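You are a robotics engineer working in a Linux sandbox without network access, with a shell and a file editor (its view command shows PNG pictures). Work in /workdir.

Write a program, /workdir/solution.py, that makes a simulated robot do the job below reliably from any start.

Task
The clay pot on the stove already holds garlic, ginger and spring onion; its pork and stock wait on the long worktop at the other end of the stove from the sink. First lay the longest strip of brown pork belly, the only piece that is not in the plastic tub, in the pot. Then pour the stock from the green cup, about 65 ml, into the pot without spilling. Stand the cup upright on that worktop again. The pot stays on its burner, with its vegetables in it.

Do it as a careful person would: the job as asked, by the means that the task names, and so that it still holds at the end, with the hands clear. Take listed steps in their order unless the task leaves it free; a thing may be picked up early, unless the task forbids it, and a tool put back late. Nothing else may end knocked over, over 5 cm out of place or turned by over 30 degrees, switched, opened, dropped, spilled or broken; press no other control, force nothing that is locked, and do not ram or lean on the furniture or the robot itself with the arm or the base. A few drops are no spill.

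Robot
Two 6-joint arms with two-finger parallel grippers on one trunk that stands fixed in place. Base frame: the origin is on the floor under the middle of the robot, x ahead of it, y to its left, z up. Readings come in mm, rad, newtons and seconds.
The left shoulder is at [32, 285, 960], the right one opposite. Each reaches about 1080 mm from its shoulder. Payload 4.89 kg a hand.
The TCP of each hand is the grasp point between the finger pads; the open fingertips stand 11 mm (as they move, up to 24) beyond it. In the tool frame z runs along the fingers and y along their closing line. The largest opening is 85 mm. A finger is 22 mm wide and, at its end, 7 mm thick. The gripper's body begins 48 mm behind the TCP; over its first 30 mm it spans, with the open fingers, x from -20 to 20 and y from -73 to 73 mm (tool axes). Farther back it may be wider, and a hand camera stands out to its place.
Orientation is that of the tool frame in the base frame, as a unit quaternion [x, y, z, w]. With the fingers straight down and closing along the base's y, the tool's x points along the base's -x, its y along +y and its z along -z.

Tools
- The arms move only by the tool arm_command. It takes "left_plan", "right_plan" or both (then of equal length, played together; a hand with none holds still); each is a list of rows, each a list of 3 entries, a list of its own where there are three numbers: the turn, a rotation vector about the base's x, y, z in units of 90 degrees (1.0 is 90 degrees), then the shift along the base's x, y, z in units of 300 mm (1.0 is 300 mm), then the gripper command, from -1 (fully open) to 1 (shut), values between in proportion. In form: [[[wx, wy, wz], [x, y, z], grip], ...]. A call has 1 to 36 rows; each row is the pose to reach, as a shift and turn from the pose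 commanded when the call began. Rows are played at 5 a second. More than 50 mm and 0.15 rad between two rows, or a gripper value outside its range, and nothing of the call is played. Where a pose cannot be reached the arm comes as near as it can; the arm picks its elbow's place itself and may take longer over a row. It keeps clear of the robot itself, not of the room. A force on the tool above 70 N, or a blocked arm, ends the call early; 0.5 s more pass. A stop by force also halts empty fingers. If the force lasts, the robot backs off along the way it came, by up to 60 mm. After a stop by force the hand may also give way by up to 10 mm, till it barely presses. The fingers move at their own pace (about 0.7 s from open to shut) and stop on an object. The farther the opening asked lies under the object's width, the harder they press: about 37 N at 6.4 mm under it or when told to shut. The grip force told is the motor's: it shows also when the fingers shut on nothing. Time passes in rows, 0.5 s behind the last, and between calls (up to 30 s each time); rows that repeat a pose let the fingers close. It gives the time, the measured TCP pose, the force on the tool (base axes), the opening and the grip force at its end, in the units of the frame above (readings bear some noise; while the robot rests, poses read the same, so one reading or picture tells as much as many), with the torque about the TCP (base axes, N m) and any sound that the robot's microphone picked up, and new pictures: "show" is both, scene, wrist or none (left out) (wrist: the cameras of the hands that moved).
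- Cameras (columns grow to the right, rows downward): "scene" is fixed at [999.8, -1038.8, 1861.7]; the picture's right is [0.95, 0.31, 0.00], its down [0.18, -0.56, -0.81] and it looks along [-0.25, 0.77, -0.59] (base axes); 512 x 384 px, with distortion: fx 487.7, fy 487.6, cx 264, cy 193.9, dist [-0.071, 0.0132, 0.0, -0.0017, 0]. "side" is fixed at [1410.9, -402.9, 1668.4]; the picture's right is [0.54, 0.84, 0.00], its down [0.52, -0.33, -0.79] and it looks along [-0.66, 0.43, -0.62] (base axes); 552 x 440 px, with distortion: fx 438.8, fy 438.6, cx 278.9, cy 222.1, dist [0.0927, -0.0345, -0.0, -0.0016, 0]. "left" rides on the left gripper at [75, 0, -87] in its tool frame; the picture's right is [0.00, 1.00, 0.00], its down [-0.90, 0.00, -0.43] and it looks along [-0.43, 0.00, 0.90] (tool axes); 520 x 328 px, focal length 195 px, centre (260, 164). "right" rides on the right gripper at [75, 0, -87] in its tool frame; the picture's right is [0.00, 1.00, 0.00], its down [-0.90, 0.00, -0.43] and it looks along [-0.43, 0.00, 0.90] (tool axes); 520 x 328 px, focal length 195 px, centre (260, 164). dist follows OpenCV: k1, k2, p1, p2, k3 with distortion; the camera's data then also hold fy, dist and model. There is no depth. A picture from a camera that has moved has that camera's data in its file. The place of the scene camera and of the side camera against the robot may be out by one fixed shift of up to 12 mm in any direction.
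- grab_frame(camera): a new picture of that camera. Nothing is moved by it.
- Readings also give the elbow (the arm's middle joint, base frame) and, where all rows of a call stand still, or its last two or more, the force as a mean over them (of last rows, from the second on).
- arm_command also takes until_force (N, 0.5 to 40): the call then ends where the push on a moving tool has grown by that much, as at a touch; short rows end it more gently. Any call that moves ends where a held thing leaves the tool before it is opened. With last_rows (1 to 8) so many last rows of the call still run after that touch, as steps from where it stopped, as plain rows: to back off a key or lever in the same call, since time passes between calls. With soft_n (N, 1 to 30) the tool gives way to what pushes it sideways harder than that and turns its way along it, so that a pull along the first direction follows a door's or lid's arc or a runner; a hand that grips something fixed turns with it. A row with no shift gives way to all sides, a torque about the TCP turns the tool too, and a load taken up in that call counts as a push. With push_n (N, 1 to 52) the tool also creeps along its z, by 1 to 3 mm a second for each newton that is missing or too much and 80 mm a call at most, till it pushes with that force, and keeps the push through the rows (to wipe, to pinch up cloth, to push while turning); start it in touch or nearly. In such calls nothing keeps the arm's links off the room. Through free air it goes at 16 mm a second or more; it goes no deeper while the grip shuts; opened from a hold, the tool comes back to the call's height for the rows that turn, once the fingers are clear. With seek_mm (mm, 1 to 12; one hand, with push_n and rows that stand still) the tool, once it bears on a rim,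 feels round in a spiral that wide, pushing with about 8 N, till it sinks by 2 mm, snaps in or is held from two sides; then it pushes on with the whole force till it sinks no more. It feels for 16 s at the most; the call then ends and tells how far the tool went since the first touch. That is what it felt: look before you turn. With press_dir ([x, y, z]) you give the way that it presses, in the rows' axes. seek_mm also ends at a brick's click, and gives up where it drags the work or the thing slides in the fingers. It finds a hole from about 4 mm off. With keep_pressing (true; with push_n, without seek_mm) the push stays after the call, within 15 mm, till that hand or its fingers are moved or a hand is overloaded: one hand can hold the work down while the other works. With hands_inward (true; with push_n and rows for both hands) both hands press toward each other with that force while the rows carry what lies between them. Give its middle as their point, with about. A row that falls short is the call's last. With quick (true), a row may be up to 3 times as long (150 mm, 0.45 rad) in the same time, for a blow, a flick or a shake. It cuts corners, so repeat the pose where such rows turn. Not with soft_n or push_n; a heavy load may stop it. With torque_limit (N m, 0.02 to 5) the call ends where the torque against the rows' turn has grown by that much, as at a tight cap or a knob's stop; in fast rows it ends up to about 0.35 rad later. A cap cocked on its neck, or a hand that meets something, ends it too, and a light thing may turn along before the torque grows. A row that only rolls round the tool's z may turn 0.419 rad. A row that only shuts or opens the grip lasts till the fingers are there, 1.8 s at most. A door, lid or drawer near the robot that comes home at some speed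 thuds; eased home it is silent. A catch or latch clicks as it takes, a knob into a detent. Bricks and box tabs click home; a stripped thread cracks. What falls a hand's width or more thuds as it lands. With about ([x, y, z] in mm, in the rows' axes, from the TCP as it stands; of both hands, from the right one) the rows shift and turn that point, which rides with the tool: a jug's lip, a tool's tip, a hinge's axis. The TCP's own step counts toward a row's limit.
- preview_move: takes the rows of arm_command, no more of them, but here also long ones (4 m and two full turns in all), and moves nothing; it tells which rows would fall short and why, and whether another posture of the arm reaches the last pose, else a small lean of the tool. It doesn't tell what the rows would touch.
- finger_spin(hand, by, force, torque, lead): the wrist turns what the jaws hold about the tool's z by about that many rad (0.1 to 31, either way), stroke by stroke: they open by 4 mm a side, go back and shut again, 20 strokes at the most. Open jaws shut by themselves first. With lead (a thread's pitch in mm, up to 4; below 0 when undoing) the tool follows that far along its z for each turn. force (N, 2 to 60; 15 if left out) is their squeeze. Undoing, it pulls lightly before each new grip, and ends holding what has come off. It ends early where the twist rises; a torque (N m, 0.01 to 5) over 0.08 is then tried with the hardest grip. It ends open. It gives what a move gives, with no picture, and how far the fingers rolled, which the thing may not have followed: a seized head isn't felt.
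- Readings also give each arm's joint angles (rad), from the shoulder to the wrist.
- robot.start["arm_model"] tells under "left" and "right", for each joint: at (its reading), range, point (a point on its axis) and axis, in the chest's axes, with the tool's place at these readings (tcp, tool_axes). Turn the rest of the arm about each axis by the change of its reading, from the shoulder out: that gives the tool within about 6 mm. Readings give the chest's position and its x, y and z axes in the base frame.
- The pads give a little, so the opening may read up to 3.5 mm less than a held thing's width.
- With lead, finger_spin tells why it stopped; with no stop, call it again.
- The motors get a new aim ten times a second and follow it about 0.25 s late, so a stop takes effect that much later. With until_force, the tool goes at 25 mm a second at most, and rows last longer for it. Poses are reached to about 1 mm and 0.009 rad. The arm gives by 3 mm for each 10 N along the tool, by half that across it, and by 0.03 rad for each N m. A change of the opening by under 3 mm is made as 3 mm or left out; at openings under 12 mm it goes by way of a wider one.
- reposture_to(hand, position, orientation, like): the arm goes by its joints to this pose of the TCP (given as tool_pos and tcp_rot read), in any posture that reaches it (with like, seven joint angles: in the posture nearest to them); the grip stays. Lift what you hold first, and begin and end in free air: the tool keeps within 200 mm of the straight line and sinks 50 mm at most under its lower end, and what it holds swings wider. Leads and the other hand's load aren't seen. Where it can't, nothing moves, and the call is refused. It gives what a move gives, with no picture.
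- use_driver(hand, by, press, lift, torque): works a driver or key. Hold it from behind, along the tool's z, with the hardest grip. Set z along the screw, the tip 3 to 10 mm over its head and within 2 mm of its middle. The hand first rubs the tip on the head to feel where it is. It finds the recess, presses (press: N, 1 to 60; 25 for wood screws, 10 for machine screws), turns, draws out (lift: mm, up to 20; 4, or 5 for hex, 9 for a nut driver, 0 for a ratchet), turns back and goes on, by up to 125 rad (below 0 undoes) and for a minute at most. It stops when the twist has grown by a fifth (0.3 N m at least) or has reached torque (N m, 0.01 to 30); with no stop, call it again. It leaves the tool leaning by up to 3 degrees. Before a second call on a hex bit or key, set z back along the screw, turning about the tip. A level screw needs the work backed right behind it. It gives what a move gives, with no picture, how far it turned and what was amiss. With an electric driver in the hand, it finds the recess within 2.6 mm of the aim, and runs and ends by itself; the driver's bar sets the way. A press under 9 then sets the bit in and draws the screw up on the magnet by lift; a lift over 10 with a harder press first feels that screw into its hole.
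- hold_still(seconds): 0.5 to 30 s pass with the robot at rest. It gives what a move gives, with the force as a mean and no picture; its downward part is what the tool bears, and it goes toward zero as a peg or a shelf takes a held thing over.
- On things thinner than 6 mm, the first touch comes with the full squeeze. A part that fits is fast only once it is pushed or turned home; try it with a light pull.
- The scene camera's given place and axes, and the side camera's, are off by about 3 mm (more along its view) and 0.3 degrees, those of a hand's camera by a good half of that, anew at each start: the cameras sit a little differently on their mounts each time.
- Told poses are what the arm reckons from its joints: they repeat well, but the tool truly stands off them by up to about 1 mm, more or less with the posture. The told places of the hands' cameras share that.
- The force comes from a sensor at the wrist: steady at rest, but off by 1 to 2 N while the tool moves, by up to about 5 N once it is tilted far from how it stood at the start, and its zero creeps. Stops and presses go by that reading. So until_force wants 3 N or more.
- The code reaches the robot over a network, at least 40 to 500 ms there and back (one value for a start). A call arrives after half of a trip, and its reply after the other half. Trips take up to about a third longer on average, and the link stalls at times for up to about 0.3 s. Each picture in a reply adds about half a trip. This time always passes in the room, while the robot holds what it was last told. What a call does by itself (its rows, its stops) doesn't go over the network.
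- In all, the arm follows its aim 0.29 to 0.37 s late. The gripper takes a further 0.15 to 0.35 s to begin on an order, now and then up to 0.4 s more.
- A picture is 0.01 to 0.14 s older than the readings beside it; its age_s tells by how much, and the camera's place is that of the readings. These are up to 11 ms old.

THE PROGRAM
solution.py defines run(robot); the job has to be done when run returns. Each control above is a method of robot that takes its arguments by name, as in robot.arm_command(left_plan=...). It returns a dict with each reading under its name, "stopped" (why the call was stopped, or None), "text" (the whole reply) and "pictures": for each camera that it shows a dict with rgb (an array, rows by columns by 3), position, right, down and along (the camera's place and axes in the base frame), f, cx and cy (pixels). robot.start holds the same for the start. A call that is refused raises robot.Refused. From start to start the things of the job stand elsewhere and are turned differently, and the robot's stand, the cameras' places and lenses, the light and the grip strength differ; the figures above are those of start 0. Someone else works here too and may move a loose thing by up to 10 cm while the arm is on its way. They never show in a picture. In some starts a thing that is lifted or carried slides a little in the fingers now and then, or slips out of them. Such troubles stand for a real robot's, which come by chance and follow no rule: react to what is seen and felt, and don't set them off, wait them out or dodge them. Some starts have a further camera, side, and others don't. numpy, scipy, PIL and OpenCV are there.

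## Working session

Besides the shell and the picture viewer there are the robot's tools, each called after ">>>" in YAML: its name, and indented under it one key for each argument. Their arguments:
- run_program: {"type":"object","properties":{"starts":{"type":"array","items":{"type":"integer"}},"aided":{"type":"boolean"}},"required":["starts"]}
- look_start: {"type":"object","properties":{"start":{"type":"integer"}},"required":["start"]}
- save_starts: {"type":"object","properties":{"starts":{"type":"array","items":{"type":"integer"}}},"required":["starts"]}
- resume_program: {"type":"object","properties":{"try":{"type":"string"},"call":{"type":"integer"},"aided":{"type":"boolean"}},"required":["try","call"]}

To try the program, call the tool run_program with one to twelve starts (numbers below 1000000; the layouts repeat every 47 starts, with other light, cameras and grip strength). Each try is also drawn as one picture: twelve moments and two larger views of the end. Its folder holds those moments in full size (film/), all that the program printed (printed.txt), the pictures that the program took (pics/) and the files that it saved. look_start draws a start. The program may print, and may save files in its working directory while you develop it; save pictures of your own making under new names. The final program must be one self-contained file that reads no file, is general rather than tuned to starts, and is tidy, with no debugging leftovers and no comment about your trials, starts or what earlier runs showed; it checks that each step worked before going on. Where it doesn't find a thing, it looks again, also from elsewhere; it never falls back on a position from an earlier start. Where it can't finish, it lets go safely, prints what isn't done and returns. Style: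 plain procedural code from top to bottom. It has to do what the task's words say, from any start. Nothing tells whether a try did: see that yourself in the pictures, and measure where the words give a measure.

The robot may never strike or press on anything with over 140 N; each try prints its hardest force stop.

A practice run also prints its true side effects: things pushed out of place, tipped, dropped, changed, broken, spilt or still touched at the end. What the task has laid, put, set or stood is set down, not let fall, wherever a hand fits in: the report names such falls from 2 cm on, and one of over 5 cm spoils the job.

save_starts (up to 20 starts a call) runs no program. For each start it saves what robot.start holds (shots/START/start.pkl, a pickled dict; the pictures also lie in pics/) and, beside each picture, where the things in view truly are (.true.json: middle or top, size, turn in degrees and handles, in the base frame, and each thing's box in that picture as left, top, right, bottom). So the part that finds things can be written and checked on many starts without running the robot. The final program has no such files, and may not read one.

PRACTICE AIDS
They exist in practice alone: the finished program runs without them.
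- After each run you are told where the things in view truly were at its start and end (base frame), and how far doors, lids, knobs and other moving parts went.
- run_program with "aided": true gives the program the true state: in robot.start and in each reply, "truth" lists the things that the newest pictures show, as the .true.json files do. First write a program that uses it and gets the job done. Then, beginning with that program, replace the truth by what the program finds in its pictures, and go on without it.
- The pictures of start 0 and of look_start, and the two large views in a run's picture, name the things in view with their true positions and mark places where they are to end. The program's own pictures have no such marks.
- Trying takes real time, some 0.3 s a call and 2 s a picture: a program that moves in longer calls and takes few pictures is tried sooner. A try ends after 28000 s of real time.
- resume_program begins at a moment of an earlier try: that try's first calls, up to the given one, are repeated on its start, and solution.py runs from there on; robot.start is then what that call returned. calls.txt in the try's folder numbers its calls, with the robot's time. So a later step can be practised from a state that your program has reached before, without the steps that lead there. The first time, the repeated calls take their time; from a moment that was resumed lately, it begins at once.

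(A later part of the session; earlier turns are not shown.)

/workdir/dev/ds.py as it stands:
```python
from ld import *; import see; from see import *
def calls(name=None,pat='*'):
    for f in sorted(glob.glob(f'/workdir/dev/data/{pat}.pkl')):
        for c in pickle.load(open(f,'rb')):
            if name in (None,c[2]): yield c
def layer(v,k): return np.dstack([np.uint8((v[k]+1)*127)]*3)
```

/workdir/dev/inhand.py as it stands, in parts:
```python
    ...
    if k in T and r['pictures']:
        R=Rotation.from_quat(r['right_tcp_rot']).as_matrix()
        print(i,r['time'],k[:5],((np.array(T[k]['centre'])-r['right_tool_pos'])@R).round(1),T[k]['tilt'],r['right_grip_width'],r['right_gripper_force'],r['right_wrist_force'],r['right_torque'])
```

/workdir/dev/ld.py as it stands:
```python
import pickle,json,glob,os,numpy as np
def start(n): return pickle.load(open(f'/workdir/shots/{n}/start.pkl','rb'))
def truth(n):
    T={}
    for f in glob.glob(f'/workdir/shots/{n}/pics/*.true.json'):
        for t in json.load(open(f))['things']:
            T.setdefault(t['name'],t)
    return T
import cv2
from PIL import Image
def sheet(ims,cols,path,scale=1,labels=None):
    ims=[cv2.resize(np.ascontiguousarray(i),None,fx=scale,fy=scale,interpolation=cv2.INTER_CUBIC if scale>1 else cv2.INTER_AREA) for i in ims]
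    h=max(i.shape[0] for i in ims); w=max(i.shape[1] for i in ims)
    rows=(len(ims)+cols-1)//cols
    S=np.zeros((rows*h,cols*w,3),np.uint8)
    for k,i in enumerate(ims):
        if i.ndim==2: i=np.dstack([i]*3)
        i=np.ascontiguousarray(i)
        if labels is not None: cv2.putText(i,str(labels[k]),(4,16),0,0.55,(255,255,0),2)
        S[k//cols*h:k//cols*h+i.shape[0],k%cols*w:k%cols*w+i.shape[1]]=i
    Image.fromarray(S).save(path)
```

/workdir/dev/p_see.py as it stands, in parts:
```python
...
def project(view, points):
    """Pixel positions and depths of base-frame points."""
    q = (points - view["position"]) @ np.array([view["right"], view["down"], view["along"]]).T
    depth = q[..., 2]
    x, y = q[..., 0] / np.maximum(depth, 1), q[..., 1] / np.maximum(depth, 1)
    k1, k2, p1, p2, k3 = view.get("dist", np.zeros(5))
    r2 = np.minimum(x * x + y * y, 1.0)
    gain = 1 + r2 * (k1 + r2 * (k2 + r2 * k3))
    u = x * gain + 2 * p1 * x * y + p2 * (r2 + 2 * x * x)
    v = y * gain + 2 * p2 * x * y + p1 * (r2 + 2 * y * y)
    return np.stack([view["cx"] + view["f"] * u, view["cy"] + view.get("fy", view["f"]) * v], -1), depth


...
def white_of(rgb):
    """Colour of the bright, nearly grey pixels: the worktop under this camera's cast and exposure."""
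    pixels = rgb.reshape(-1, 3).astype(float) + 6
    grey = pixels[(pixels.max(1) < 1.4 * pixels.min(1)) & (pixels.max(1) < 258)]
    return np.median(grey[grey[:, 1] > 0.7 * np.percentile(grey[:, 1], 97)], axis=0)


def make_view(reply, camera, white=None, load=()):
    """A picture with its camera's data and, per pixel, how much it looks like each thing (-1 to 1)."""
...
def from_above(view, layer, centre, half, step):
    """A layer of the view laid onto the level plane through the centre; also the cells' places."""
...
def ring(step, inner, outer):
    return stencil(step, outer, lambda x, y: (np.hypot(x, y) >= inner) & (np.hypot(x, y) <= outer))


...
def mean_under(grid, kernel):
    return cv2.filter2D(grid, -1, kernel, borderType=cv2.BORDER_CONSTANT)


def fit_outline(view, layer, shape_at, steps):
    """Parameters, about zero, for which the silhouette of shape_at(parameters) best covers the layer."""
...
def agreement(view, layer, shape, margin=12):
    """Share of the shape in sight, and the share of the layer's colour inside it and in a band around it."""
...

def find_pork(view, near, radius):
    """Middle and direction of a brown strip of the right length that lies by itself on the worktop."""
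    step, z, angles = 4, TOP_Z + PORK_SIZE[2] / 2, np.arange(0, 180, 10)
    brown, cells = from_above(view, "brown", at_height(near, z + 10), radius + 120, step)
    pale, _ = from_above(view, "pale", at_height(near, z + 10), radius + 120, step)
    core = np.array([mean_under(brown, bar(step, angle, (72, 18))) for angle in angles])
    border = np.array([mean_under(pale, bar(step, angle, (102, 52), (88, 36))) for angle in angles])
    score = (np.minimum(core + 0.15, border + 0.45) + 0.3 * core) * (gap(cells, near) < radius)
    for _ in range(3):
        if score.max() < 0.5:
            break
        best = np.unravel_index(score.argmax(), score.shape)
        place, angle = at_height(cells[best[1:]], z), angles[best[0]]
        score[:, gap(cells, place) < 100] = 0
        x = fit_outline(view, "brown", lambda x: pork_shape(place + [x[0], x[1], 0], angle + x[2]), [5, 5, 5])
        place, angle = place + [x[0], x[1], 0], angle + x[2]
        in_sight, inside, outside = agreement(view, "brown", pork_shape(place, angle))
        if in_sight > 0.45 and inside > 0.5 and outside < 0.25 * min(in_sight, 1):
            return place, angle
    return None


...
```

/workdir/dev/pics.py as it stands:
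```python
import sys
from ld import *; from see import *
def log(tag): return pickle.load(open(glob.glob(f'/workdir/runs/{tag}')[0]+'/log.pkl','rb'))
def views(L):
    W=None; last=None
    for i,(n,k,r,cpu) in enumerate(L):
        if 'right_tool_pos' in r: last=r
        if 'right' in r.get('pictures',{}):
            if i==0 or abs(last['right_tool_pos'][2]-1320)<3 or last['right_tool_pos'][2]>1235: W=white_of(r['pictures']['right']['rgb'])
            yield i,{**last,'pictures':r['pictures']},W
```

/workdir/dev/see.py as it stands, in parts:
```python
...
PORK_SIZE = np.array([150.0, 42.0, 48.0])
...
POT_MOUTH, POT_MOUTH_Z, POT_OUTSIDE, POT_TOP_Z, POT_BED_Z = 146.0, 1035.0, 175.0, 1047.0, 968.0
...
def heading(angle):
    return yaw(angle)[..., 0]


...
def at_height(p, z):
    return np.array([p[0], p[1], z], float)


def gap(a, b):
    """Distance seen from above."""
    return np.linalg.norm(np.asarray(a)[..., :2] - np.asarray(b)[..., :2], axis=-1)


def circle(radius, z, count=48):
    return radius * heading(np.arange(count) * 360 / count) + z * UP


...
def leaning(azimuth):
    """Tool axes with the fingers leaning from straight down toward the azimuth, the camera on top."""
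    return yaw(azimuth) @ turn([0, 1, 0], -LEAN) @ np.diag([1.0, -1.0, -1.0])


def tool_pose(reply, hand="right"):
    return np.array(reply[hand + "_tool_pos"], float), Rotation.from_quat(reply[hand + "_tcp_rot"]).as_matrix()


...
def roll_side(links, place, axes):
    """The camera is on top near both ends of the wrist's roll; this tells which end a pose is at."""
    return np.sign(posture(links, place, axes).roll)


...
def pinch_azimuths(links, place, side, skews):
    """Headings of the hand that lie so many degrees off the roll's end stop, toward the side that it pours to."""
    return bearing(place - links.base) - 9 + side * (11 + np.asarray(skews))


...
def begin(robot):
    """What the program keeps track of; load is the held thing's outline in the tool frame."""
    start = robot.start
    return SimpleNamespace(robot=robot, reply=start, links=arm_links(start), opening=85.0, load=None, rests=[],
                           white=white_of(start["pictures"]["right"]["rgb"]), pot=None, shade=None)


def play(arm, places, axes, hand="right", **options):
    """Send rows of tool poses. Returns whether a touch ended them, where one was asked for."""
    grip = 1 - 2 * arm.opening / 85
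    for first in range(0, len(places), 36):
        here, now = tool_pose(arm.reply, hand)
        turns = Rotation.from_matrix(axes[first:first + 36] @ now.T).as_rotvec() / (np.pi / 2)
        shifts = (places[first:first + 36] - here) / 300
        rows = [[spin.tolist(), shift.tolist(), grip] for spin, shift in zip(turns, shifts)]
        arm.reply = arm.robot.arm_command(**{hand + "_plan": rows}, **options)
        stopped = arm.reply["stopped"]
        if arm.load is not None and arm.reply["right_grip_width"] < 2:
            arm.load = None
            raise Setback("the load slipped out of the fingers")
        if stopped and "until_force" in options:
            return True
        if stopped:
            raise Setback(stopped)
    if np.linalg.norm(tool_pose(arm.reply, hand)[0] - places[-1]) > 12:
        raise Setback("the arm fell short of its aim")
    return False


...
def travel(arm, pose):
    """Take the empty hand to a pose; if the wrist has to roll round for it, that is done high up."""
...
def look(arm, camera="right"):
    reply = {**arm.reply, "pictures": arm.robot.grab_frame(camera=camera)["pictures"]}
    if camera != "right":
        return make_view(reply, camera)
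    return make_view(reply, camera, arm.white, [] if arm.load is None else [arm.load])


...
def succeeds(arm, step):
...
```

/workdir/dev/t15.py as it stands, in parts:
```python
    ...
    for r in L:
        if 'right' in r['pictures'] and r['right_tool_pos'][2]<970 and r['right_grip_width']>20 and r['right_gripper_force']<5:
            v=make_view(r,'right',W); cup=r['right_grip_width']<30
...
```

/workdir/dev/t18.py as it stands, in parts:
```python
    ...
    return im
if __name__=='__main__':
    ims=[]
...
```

```bash
cd /workdir/dev; python - <<'E'
from pics import *
G=pickle.load(open('../runs/018_start141/ims.pkl','rb'))
print(G[0].keys(), len(G[0]['truth']), {t['name'] for t in G[0]['truth']})
pot=np.array([742,248,950])
for k,g in enumerate(G[:120:2]):
    print(k*2,' '.join(f"{t['size'][1]:.0f}:{np.int_(t['centre']-pot)}t{t['tilt']}" for t in sorted(g['truth'],key=lambda t:t.get('size',[0,0])[1]) if 'ginger' in t['name']))
sheet([cv2.resize(g['pictures']['left']['rgb'][0:260,130:390],None,fx=1.5,fy=1.5,interpolation=cv2.INTER_CUBIC) for g in G[:12]],4,'/tmp/a.png',1)
E
```

```text
dict_keys(['stopped', 'text', 'taken', 'truth', 'pictures']) 16 {'spring onion piece', 'clay pot', 'green cup', 'long pork belly strip', 'ginger slice'}
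0 36:[-73 -14   3]t173 43:[ 18 -45   7]t8 49:[-67  16   5]t9
2 36:[-73 -14   3]t173 49:[-67  16   5]t9
4 36:[-73 -14   3]t173 43:[ 18 -61  53]t15 49:[-66  17   5]t9
6 33:[39 -4 12]t161 36:[-73 -14   3]t173 49:[-65  17   4]t9
8 36:[-73 -14   3]t173 49:[-65  17   4]t8
10 36:[-73 -14   3]t173 49:[-65  17   4]t8
12 36:[-73 -14   3]t173 49:[-65  17   4]t8
14 33:[39 -5 12]t161 36:[-72 -14   3]t173 49:[-65  17   4]t8
16 36:[-72 -14   3]t173 49:[-65  17   5]t7
18 36:[-72 -14   3]t173 49:[-65  18   5]t8
20 36:[-72 -14   3]t173 49:[-65  18   4]t8
22 36:[-72 -14   3]t173 49:[-66  18   5]t7
24 36:[-72 -14   3]t173 49:[-65  18   5]t7
26 36:[-72 -14   3]t173 49:[-65  17   4]t8
28 36:[-72 -14   3]t173 49:[-65  17   5]t7
30 36:[-72 -14   3]t173 49:[-65  18   4]t8
32 36:[-72 -14   3]t173 49:[-65  18   4]t8
34 36:[-72 -14   3]t173 49:[-65  18   4]t8
36 33:[ 35 -10  10]t159 36:[-72 -14   3]t173 49:[-65  18   4]t8
38 36:[-72 -14   3]t173 49:[-65  18   4]t8
40 36:[-72 -14   3]t173 49:[-65  18   4]t8
42 36:[-72 -14   3]t173 49:[-65  18   4]t8
44 36:[-72 -14   3]t174 49:[-64  18   4]t8
46 36:[-72 -14   3]t174 49:[-64  18   4]t7
48 36:[-72 -14   3]t174 49:[-64  18   4]t7
50 33:[ 26 -20   7]t153 36:[-72 -14   3]t174 49:[-64  18   4]t8
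52 36:[-72 -14   3]t174 49:[-65  18   4]t8
54 33:[ 24 -23   8]t150 36:[-72 -14   3]t174 49:[-65  18   4]t8
56 33:[ 23 -23   8]t150 36:[-72 -14   3]t174 49:[-64  17   4]t8
58 33:[ 22 -25   8]t149 36:[-72 -14   3]t174 49:[-65  18   4]t8
60 33:[ 20 -26   7]t149 36:[-72 -14   3]t174 49:[-65  19   5]t7
62 33:[ 20 -27   7]t151 36:[-72 -14   3]t174 49:[-64  18   4]t8
64 33:[ 20 -27   7]t150 36:[-72 -14   3]t174 49:[-64  19   5]t6
66 33:[ 20 -27   7]t148 36:[-72 -14   3]t174 49:[-64  18   4]t8
68 33:[ 20 -28   7]t148 36:[-72 -14   3]t174 49:[-64  18   4]t8
70 33:[ 19 -29   7]t150 36:[-72 -14   3]t174 49:[-64  18   4]t8
72 33:[ 18 -29   7]t148 36:[-72 -14   3]t174 49:[-64  19   5]t7
74 33:[ 18 -30   6]t152 36:[-72 -14   3]t174 49:[-64  19   4]t8
76 33:[ 18 -30   6]t152 36:[-72 -14   3]t174 49:[-66  19   5]t7
78 33:[ 18 -30   6]t152 36:[-72 -14   3]t174 49:[-66  19   5]t7
80 33:[ 17 -30   7]t146 36:[-72 -14   3]t174 49:[-66  19   5]t7
82 33:[ 17 -30   7]t146 36:[-72 -14   3]t174 49:[-66  19   5]t7
84 33:[ 16 -32   7]t143 36:[-72 -14   3]t174 49:[-66  19   5]t7
86 33:[ 16 -32   7]t143 36:[-72 -14   3]t174 49:[-66  19   5]t7
88 33:[ 16 -32   8]t143 36:[-72 -14   3]t174 49:[-66  19   5]t7
90 33:[ 16 -32   8]t143 36:[-72 -14   3]t174 49:[-66  19   5]t7
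92 33:[ 16 -32   8]t141 36:[-72 -14   3]t174 49:[-66  19   5]t7
94 33:[ 14 -33   9]t135 36:[-72 -14   3]t174 49:[-66  19   5]t7
96 33:[ 15 -34   8]t141 36:[-72 -14   3]t174 49:[-65  17   5]t7
98 33:[ 15 -34   7]t146 36:[-72 -14   3]t174 49:[-64  18   4]t8
100 33:[ 15 -35   7]t146 36:[-72 -14   3]t174 49:[-65  18   5]t8
102 33:[ 14 -37   7]t148 36:[-72 -14   3]t174 49:[-66  20   5]t7
104 33:[ 13 -37   7]t148 36:[-72 -14   3]t174 49:[-66  20   5]t7
106 33:[ 13 -37   7]t147 36:[-72 -14   3]t174 49:[-66  20   5]t9
108 33:[ 13 -37   7]t146 36:[-72 -14   3]t174 49:[-67  19   5]t7
110 33:[ 13 -38   7]t146 36:[-72 -14   3]t174 49:[-67  19   5]t7
112 33:[ 14 -39   8]t146 36:[-72 -14   3]t174 49:[-67  19   5]t7
114 33:[ 13 -39   7]t148 36:[-72 -14   3]t174 49:[-66  20   5]t7
116 33:[ 13 -39   7]t148 36:[-72 -14   3]t174 49:[-66  19   5]t7
118 33:[ 12 -39   7]t147 36:[-72 -14   3]t174 49:[-68  20   5]t8
```

View /tmp/a.png

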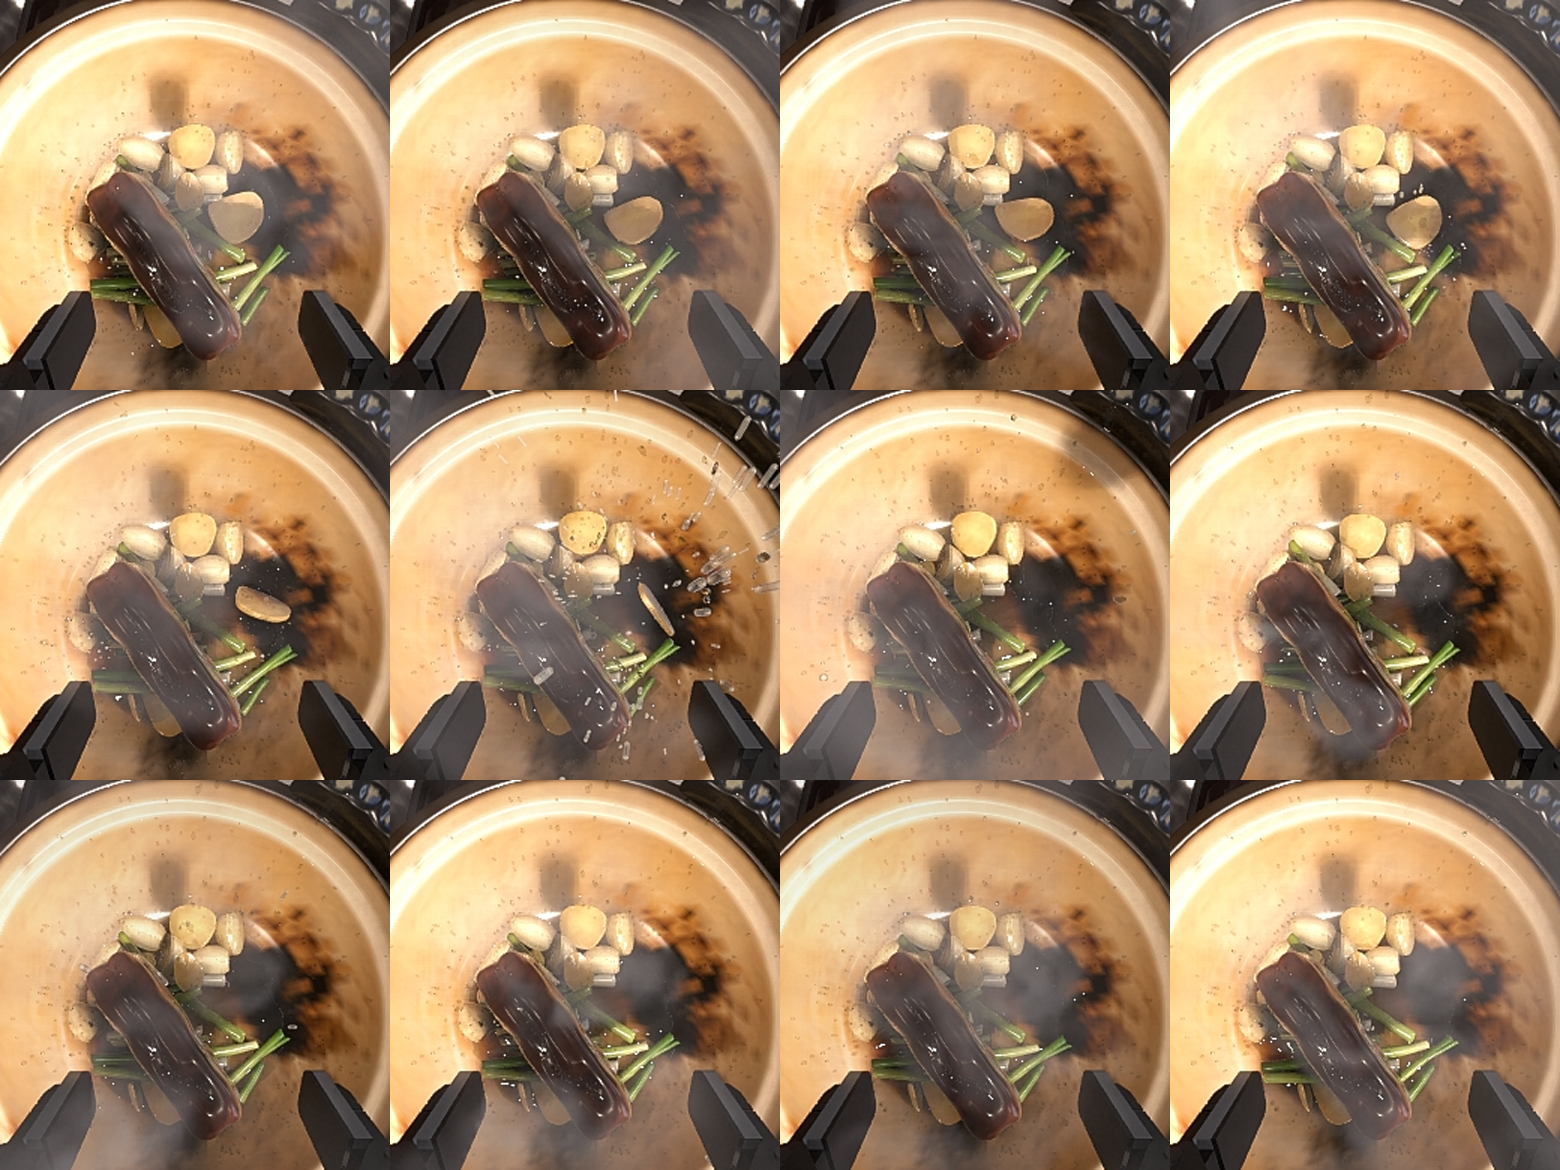

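```bash
cd /workdir/dev
cat > probe_pin.py <<'E'

import pickle
def pork_bed(links, pot, side):
    return at_height(pot, POT_BED_Z + PORK_SIZE[2] / 2 + 9) + [2, -28, 0] - 8 * heading(-15), leaning(-15)
_run = run
def run(robot):
    shots=[]
    arm = begin(robot)
    for step in (park_left_hand, lay_pork):
        succeeds(arm, step)
    shots.append(look(arm)['rgb'])
    for step in (pour_stock, stand_cup):
        succeeds(arm, step)
    t0=arm.reply['time']
    arm.opening=85
    side = roll_side(arm.links, *tool_pose(arm.reply))
    travel(arm, (at_height(arm.pot - 130 * heading(44), 1150), leaning(pinch_azimuths(arm.links, arm.pot, side, 4))))
    for k in range(3):
        g=robot.grab_frame(camera='right'); shots.append(g['pictures']['right']['rgb'])
        print(int(arm.reply['time']-t0),[(int(t['size'][1]),*np.int_(t['centre']-at_height(arm.pot,950)).tolist()) for t in g['truth'] if 'ginger' in t['name'] or 'long' in t['name']])
        pickle.dump(shots,open('ims.pkl','wb'))
        if k<2: arm.reply=robot.hold_still(seconds=20); print(arm.reply.get('heard'))
E
cat see.py probe_pin.py > ../solution.py
```

```text
(no output)
```

>>> run_program:
  starts: [7,8,20,27]
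  aided: true

```text
start 7: the program ran to its end; ended at 161 s after 55 calls; force stops 0; side effects: none; picture: runs/019_start7/film.png
truly, at the start (base frame, mm): long pork belly strip middle [739.0, -215.0, 934.0], turned 140.0 degrees; clay pot middle [743.0, 247.0, 993.0], turned -135.0 degrees; green cup middle [783.0, -95.0, 935.0], turned 51.0 degrees; worktop top [615.0, -700.0, 910.0], turned -135.0 degrees; pork belly cube middle [404.0, -477.0, 935.0], turned -130.0 degrees
truly, at the end (base frame, mm): long pork belly strip middle [752.0, 215.0, 979.0], turned 170.0 degrees; clay pot middle [743.0, 247.0, 993.0], turned -135.0 degrees; green cup middle [717.0, -207.0, 935.0], turned 40.0 degrees; ginger slice middle [667.0, 210.0, 960.0], turned -138.0 degrees; spring onion piece middle [683.0, 199.0, 955.0], turned 121.0 degrees; garlic clove middle [657.0, 229.0, 956.0], turned -162.0 degrees; spring onion piece middle [695.0, 203.0, 954.0], turned -55.0 degrees; spring onion piece middle [698.0, 223.0, 954.0], turned -50.0 degrees; spring onion piece middle [750.0, 186.0, 954.0], turned 175.0 degrees; spring onion piece middle [694.0, 256.0, 955.0], turned 120.0 degrees; spring onion piece middle [708.0, 248.0, 952.0], turned 121.0 degrees; spring onion piece middle [712.0, 262.0, 955.0], turned 122.0 degrees; spring onion piece middle [747.0, 225.0, 953.0], turned 61.0 degrees; spring onion piece middle [786.0, 172.0, 957.0], turned -163.0 degrees; ginger slice middle [753.0, 260.0, 958.0], turned 58.0 degrees; ginger slice middle [774.0, 221.0, 951.0], turned -143.0 degrees
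truly, parts that move: front right burner knob turns from 0 (shut) to 270 (open) degrees: 180 at the start, 180 to 180 on the way, 180 at the end
4 [(42, 3, -30, 30), (36, -80, -16, 15), (49, -67, 18, 4), (43, 35, -42, 3)]
None
25 [(42, 7, -35, 30), (36, -74, -41, 10), (49, -66, 27, 5), (43, 30, -32, 1)]
thud
46 [(42, 8, -36, 29), (36, -75, -41, 10), (49, 9, 8, 8), (43, 30, -30, 1)]

start 8: the program ran to its end; ended at 414 s after 169 calls; force stops 0; side effects: none; picture: runs/019_start8/film.png
truly, at the start (base frame, mm): long pork belly strip middle [797.0, -126.0, 934.0], turned 1.0 degrees; clay pot middle [742.0, 248.0, 993.0], turned -135.0 degrees; green cup middle [973.0, -207.0, 935.0], turned 127.0 degrees; worktop top [615.0, -700.0, 910.0], turned -135.0 degrees; pork belly cube middle [404.0, -477.0, 935.0], turned -130.0 degrees; narrow pork belly strip middle [458.0, -486.0, 935.0], turned -43.0 degrees
truly, at the end (base frame, mm): long pork belly strip middle [742.0, 206.0, 976.0], turned -5.0 degrees; clay pot middle [742.0, 248.0, 993.0], turned -135.0 degrees; green cup middle [788.0, -107.0, 935.0], turned 128.0 degrees; worktop top [615.0, -700.0, 910.0], turned -135.0 degrees; ginger slice middle [673.0, 234.0, 956.0], turned 95.0 degrees; spring onion piece middle [698.0, 214.0, 954.0], turned -84.0 degrees; spring onion piece middle [715.0, 197.0, 954.0], turned 98.0 degrees; spring onion piece middle [751.0, 182.0, 956.0], turned 1.0 degrees; garlic clove middle [687.0, 254.0, 953.0], turned 62.0 degrees; spring onion piece middle [739.0, 240.0, 952.0], turned 65.0 degrees; ginger slice middle [671.0, 274.0, 953.0], turned -45.0 degrees; spring onion piece middle [746.0, 225.0, 953.0], turned 63.0 degrees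; spring onion piece middle [709.0, 270.0, 953.0], turned 89.0 degrees; spring onion piece middle [700.0, 286.0, 955.0], turned 91.0 degrees; spring onion piece middle [720.0, 281.0, 954.0], turned -78.0 degrees; ginger slice middle [774.0, 214.0, 951.0], turned -166.0 degrees
truly, parts that move: front right burner knob turns from 0 (shut) to 270 (open) degrees: 180 at the start, 180 to 180 on the way, 180 at the end
Setback: the load slipped out of the fingers
Setback: the load slipped out of the fingers
Setback: the load slipped out of the fingers
Setback: the pork is not seen in the pot
Setback: there is no way to take hold
4 [(42, -9, -39, 27), (36, -61, -7, 3), (49, -51, 30, 5)]
None
25 [(42, -1, -45, 26), (49, -66, -1, 5), (36, -59, -6, 1), (43, 30, -38, 1)]
None
46 [(42, -1, -46, 26), (36, -72, -16, 6), (49, -74, 23, 5), (43, 30, -38, 1)]

start 20: the program ran to its end; ended at 162 s after 55 calls; force stops 0; side effects: none; picture: runs/019_start20/film.png
truly, at the start (base frame, mm): long pork belly strip middle [607.0, -269.0, 934.0], turned 159.0 degrees; clay pot middle [742.0, 248.0, 993.0], turned -135.0 degrees; green cup middle [843.0, -134.0, 935.0], turned 136.0 degrees; worktop top [615.0, -700.0, 910.0], turned -135.0 degrees; pork belly cube middle [404.0, -477.0, 935.0], turned -130.0 degrees; narrow pork belly strip middle [458.0, -486.0, 935.0], turned -43.0 degrees
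truly, at the end (base frame, mm): long pork belly strip middle [743.0, 205.0, 981.0], turned 168.0 degrees; clay pot middle [742.0, 248.0, 993.0], turned -135.0 degrees; green cup middle [717.0, -181.0, 935.0], turned 131.0 degrees; spring onion piece middle [693.0, 181.0, 954.0], turned -32.0 degrees; spring onion piece middle [708.0, 189.0, 953.0], turned -35.0 degrees; ginger slice middle [679.0, 232.0, 953.0], turned -113.0 degrees; garlic clove middle [700.0, 230.0, 954.0], turned 100.0 degrees; spring onion piece middle [734.0, 185.0, 954.0], turned 156.0 degrees; ginger slice middle [668.0, 260.0, 956.0], turned -56.0 degrees; spring onion piece middle [706.0, 252.0, 953.0], turned 109.0 degrees; spring onion piece middle [716.0, 259.0, 954.0], turned 110.0 degrees; spring onion piece middle [747.0, 225.0, 953.0], turned 60.0 degrees; ginger slice middle [763.0, 206.0, 951.0], turned -158.0 degrees; spring onion piece middle [725.0, 272.0, 955.0], turned 114.0 degrees; spring onion piece middle [756.0, 258.0, 961.0], turned 100.0 degrees; spring onion piece middle [682.0, 296.0, 954.0], turned -130.0 degrees
truly, parts that move: front right burner knob turns from 0 (shut) to 270 (open) degrees: 180 at the start, 180 to 180 on the way, 180 at the end; cutlery drawer slides from 0 (shut) to 420 (open) mm: 0 at the start, 0 to 0 on the way, 0 at the end
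3 [(42, 0, -41, 31), (36, -64, -10, 2), (49, -66, 27, 4)]
thud
24 [(42, 0, -44, 31), (36, -61, -27, 3), (49, -66, -1, 8), (43, 22, -43, 1)]
None
45 [(42, 0, -44, 31), (36, -62, -16, 3), (49, -75, 10, 6), (43, 19, -43, 1)]

start 27: the program ran to its end; ended at 181 s after 60 calls; force stops 0; side effects: ginger slice on the floor; picture: runs/019_start27/film.png
truly, at the start (base frame, mm): long pork belly strip middle [780.0, -177.0, 934.0], turned 154.0 degrees; clay pot middle [778.0, 212.0, 993.0], turned -135.0 degrees; green cup middle [1008.0, -242.0, 935.0], turned 127.0 degrees; worktop top [651.0, -735.0, 910.0], turned -135.0 degrees; pork belly cube middle [439.0, -512.0, 935.0], turned -130.0 degrees; narrow pork belly strip middle [493.0, -522.0, 935.0], turned -43.0 degrees; oven dial middle [474.0, 251.0, 866.0], turned to 0.0 degrees (shut 0.0, open 270.0)
truly, at the end (base frame, mm): long pork belly strip middle [784.0, 174.0, 979.0], turned 173.0 degrees; clay pot middle [778.0, 212.0, 993.0], turned -135.0 degrees; green cup middle [814.0, -158.0, 935.0], turned 139.0 degrees; garlic clove middle [706.0, 167.0, 955.0], turned -38.0 degrees; spring onion piece middle [758.0, 146.0, 953.0], turned -17.0 degrees; spring onion piece middle [763.0, 131.0, 954.0], turned -10.0 degrees; spring onion piece middle [703.0, 214.0, 957.0], turned 95.0 degrees; spring onion piece middle [717.0, 213.0, 953.0], turned 81.0 degrees; spring onion piece middle [746.0, 201.0, 953.0], turned 54.0 degrees; spring onion piece middle [754.0, 199.0, 953.0], turned 55.0 degrees; spring onion piece middle [793.0, 147.0, 956.0], turned -167.0 degrees; spring onion piece middle [709.0, 221.0, 953.0], turned 82.0 degrees; spring onion piece middle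 [761.0, 192.0, 953.0], turned 57.0 degrees; ginger slice middle [731.0, 228.0, 955.0], turned -156.0 degrees; spring onion piece middle [778.0, 192.0, 953.0], turned 62.0 degrees; spring onion piece middle [740.0, 248.0, 954.0], turned 153.0 degrees
truly, parts that move: oven dial turns from 0 (shut) to 270 (open) degrees: 0 at the start, 0 to 0 on the way, 0 at the end; front left burner knob turns from 0 (shut) to 270 (open) degrees: 0 at the start, 0 to 0 on the way, 0 at the end; front right burner knob turns from 0 (shut) to 270 (open) degrees: 180 at the start, 180 to 180 on the way, 180 at the end
4 [(42, 4, -38, 30), (49, -81, 46, 67), (36, -71, -25, 6)]
thud, thud, thud
25 [(42, 4, -38, 29), (36, -77, -9, 15), (43, 25, -31, 1)]
None
46 [(42, 4, -39, 29), (36, -45, 16, 5), (43, 25, -30, 1)]
```

View /workdir/runs/019_start8/film.png

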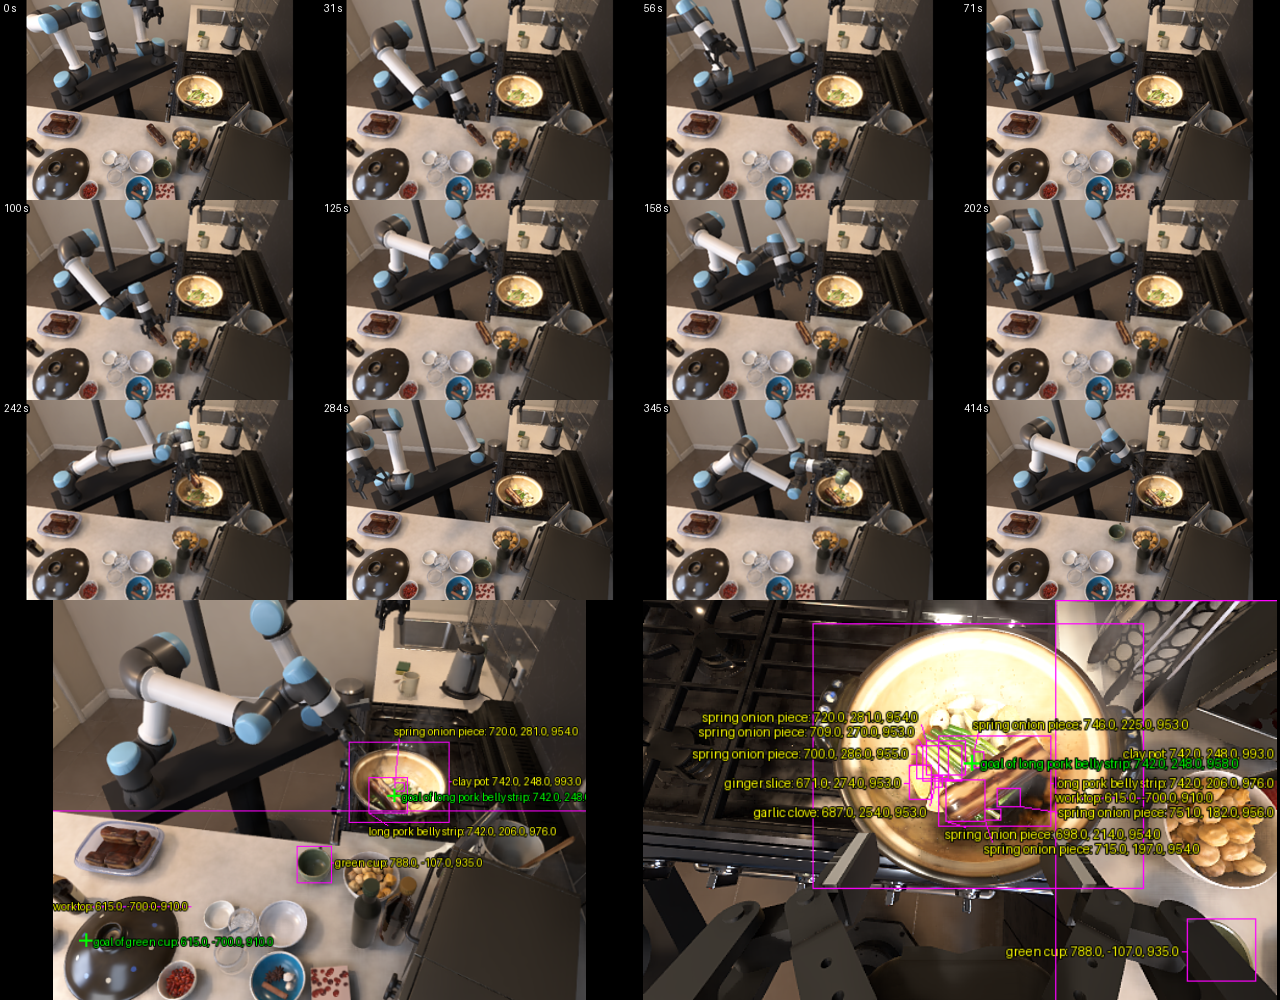

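```bash
cd /workdir/runs/019_start8; awk '{printf "%s %s %s | ", $1,$2,substr($4,1,4)}' calls.txt | cut -c1-2200; echo
```

```text
1 4.9 arm_ | 2 9.1 repo | 3 10.9 arm_ | 4 11.2 grab | 5 13.3 arm_ | 6 13.7 grab | 7 17.9 arm_ | 8 18.2 grab | 9 26.2 repo | 10 28.0 arm_ | 11 28.3 grab | 12 31.0 arm_ | 13 31.3 grab | 14 33.6 arm_ | 15 37.3 arm_ | 16 37.6 grab | 17 40.5 arm_ | 18 42.6 arm_ | 19 45.2 arm_ | 20 48.4 arm_ | 21 48.7 grab | 22 56.3 repo | 23 58.2 arm_ | 24 58.6 grab | 25 61.6 arm_ | 26 61.9 grab | 27 65.3 arm_ | 28 65.7 grab | 29 70.0 arm_ | 30 70.3 grab | 31 70.8 grab | 32 75.8 arm_ | 33 76.1 grab | 34 80.3 arm_ | 35 80.6 grab | 36 88.7 repo | 37 90.5 arm_ | 38 90.8 grab | 39 93.4 arm_ | 40 93.7 grab | 41 96.0 arm_ | 42 99.5 arm_ | 43 99.9 grab | 44 102.4 arm_ | 45 104.9 arm_ | 46 107.2 arm_ | 47 110.4 arm_ | 48 110.7 grab | 49 118.3 repo | 50 120.1 arm_ | 51 120.4 grab | 52 124.6 arm_ | 53 124.9 grab | 54 128.7 arm_ | 55 129.0 grab | 56 132.4 arm_ | 57 132.8 grab | 58 137.0 arm_ | 59 137.3 grab | 60 137.8 grab | 61 142.8 arm_ | 62 143.2 grab | 63 143.7 grab | 64 145.7 arm_ | 65 146.0 grab | 66 150.2 arm_ | 67 150.5 grab | 68 158.2 repo | 69 160.0 arm_ | 70 160.5 grab | 71 163.2 arm_ | 72 163.5 grab | 73 165.7 arm_ | 74 169.4 arm_ | 75 169.7 grab | 76 172.5 arm_ | 77 174.8 arm_ | 78 177.4 arm_ | 79 180.6 arm_ | 80 180.9 grab | 81 188.5 repo | 82 190.2 arm_ | 83 190.6 grab | 84 193.6 arm_ | 85 193.9 grab | 86 197.3 arm_ | 87 197.7 grab | 88 201.9 arm_ | 89 202.2 grab | 90 202.8 grab | 91 207.8 arm_ | 92 208.1 grab | 93 208.6 grab | 94 210.6 arm_ | 95 210.9 grab | 96 215.1 arm_ | 97 215.4 grab | 98 223.0 repo | 99 224.8 arm_ | 100 225.2 grab | 101 227.8 arm_ | 102 228.1 grab | 103 230.4 arm_ | 104 234.0 arm_ | 105 234.3 grab | 106 237.2 arm_ | 107 242.4 arm_ | 108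 242.7 grab | 109 245.7 arm_ | 110 250.7 arm_ | 111 252.1 arm_ | 112 254.1 arm_ | 113 256.9 arm_ | 114 259.7 arm_ | 115 259.9 grab | 116 261.9 arm_ | 117 262.3 grab | 118 269.9 repo | 119 271.6 arm_ | 120 272.0 grab | 121 275.0 arm_ | 122 275.4 grab | 123 278.8 arm_ | 124 279.1 grab | 125 283.4 arm_ | 126 283.7 grab | 127 284.2 grab | 128 289.2 arm_ | 129 289.4 grab | 130 293.6 arm_ | 131 294.0 grab | 132 297.3 arm_ | 133 297.6 grab | 134 301.4 arm_ | 135 301.7 grab | 136 306.3 arm_ | 137 306.6 grab | 138 307.5 grab | 139 308
```

```bash
cd /workdir/dev; cat > t20.py <<'E'
from ds import *
import json
from PIL import Image
def pic_reply(path, width=85.):
    j=json.load(open(path.replace('.png','.json'))); j={k:(np.array(v) if isinstance(v,list) else v) for k,v in j.items()}
    j['rgb']=np.array(Image.open(path).convert('RGB'))
    cam=np.array([j['right'],j['down'],j['along']]).T
    own=np.array([[0,1,0],[-.9,0,-.43],[-.43,0,.9]]).T; own=own/np.linalg.norm(own,axis=0)
    axes=Rotation.from_matrix(cam@own.T); place=j['position']-axes.as_matrix()@[75,0,-87]
    return {'pictures':{'right':j},'right_tool_pos':place,'right_tcp_rot':axes.as_quat(),'right_grip_width':width}
if __name__=='__main__':
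    fs=sorted(glob.glob('../runs/019_start8/pics/*_right.png')); ims=[];lab=[]
    for f in fs:
        r=pic_reply(f); z=r['right_tool_pos'][2]
        if z>1230 and len(ims)<8 and not f.endswith('000_right.png'):
            v=make_view(r,'right'); p=find_pork(v,np.array([755,-234,0]),620); print(f[-14:],r['right_tool_pos'].round(),p)
            ims+= [v['rgb'],layer(v,'brown')]; lab+=[f[-13:-10],'']
    C=[c for c in calls('find_pork','011_start151')]
    for c in C[1:4]+C[8:9]:
        v=make_view(*c[3]); ims+=[v['rgb'],layer(v,'brown')]; lab+=[c[1],c[5] is not None]
    sheet(ims,4,'/tmp/a.png',.75,lab)
E
python t20.py
```

```text
/010_right.png [ 508. -274. 1321.] (array([ 799.61119684, -122.80971365,  934.        ]), np.float64(5.947830932784638))
/032_right.png [ 507. -275. 1322.] (array([ 800.64159467, -119.15605591,  934.        ]), np.float64(5.703723152593609))
/035_right.png [ 717. -244. 1241.] (array([ 802.14288978, -121.84887373,  934.        ]), np.float64(3.5163420904730285))
/037_right.png [ 506.  -18. 1281.] (array([ 802.17451251, -117.72379282,  934.        ]), np.float64(-3.118030549839964))
```

View /tmp/a.png

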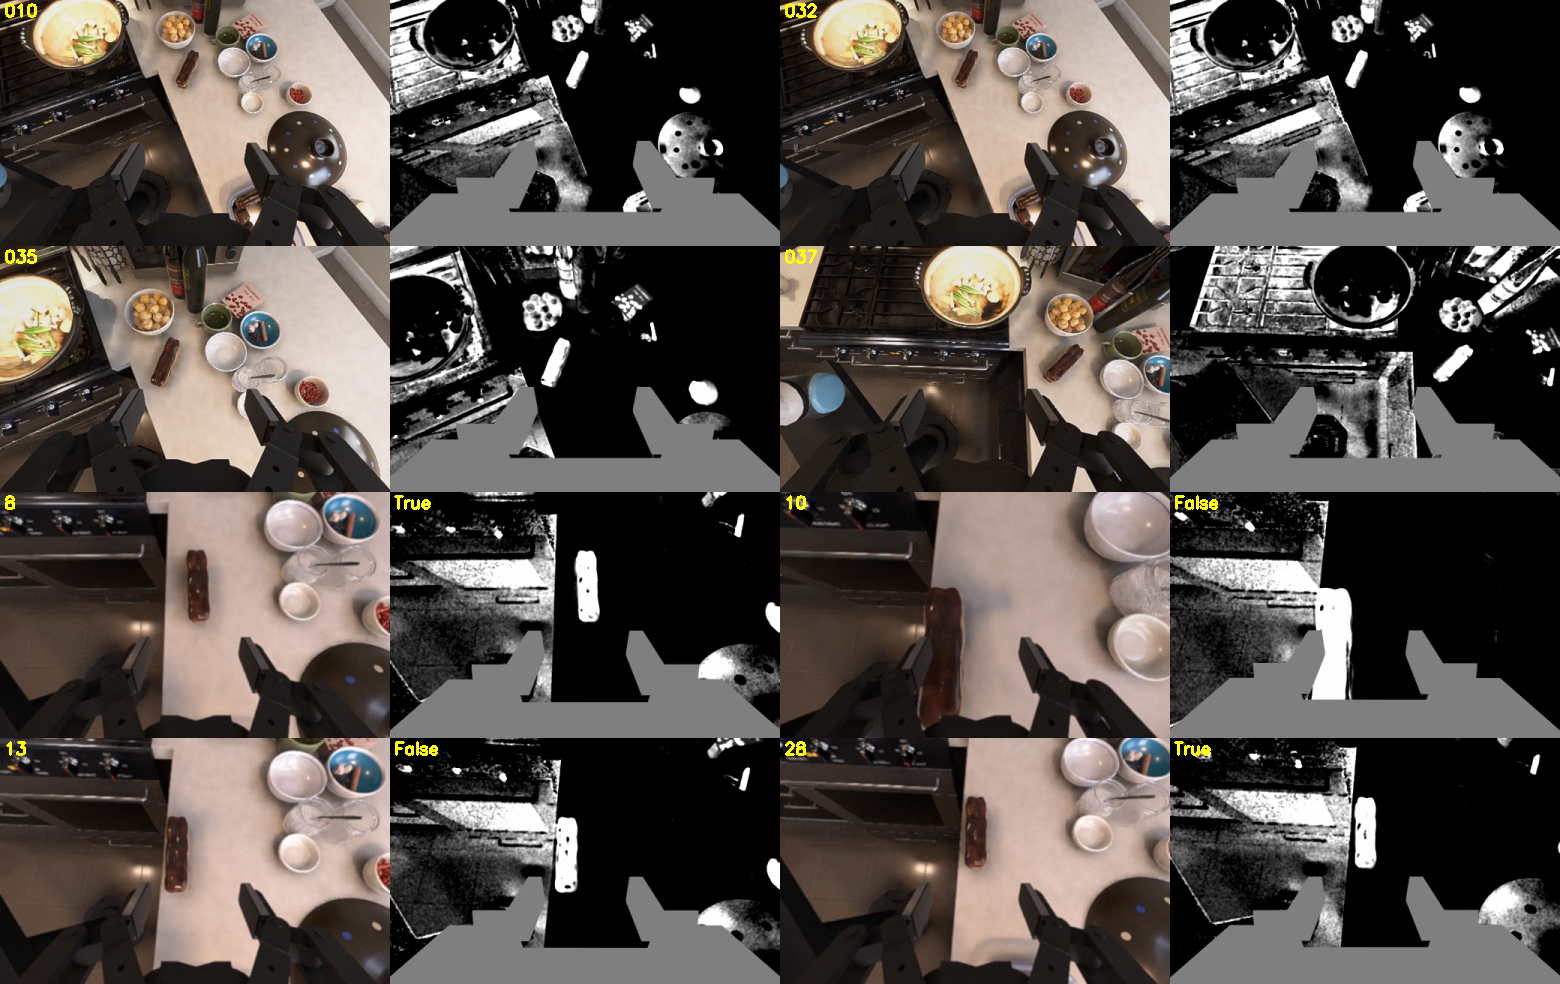

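```bash
cd /workdir/dev; cat > t21.py <<'E'
from t20 import *
fs=sorted(glob.glob('../runs/019_start8/pics/*_right.png')); ims=[];lab=[]
W=None
def potdiag(view,near,radius):
    step = 5
    clay, cells = from_above(view, "clay", at_height(near, POT_MOUTH_Z), radius + 190, step)
    score = mean_under(clay, ring(step, 100, POT_MOUTH)) - mean_under(clay, ring(step, POT_MOUTH + 6, 185))
    score[gap(cells, near) > radius] = -1
    rim = cells.reshape(-1, 3)[score.argmax()]
    x = fit_outline(view, "clay", lambda x: rim + circle(POT_MOUTH, 0) + [x[0], x[1], 0], [5, 5])
    rim = rim + [x[0], x[1], 0]
    return rim.round(),round(score.max(),2),np.round(agreement(view, "clay", rim + circle(POT_MOUTH, 0), 25),2)
if __name__=='__main__':
  for f in fs:
    r=pic_reply(f); z=r['right_tool_pos'][2]
    if z>1230: W=white_of(r['pictures']['right']['rgb'])
    if z>1160 and int(f[-13:-10]) in range(1,48):
        v=make_view(r,'right',W); print(f[-14:],r['right_tool_pos'].round(),potdiag(v,np.array([742,248,0]),150),W)
        if len(ims)<12: ims+= [v['rgb'],layer(v,'clay')]; lab+=[f[-13:-10],'']
  sheet(ims,4,'/tmp/a.png',.75,lab)
E
python t21.py
```

```text
/005_right.png [ 634.  146. 1172.] (array([ 744.,  252., 1035.]), np.float32(0.98), array([1.01, 0.49, 0.  ], dtype=float32)) [206. 184. 171.]
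/007_right.png [ 640.  143. 1171.] (array([ 744.,  252., 1035.]), np.float32(1.55), array([1.01, 0.88, 0.03], dtype=float32)) [206. 184. 171.]
/010_right.png [ 508. -274. 1321.] (array([ 743.,  241., 1035.]), np.float32(0.74), array([0.96, 0.39, 0.01], dtype=float32)) [225. 204. 189.]
/028_right.png [ 637.  147. 1172.] (array([ 744.,  250., 1035.]), np.float32(0.97), array([0.99, 0.49, 0.  ], dtype=float32)) [225. 204. 189.]
/032_right.png [ 507. -275. 1322.] (array([ 742.,  240., 1035.]), np.float32(0.71), array([0.97, 0.38, 0.01], dtype=float32)) [221. 201. 186.]
/035_right.png [ 717. -244. 1241.] (array([ 560.,  306., 1035.]), np.float32(0.45), array([0.01, 0.63, 0.35], dtype=float32)) [227. 209. 194.]
/037_right.png [ 506.  -18. 1281.] (array([ 741.,  247., 1035.]), np.float32(0.56), array([0.99, 0.34, 0.02], dtype=float32)) [219. 198. 181.]
/040_right.png [ 540. -462. 1262.] (array([ 627.,  156., 1035.]), np.float32(0.18), array([0., 0., 0.], dtype=float32)) [190. 173. 164.]
/044_right.png [ 634.  147. 1171.] (array([ 743.,  251., 1035.]), np.float32(1.0), array([1.01, 0.51, 0.  ], dtype=float32)) [190. 173. 164.]
/046_right.png [ 507. -274. 1321.] (array([ 743.,  241., 1035.]), np.float32(0.69), array([0.98, 0.37, 0.01], dtype=float32)) [219. 198. 184.]
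```

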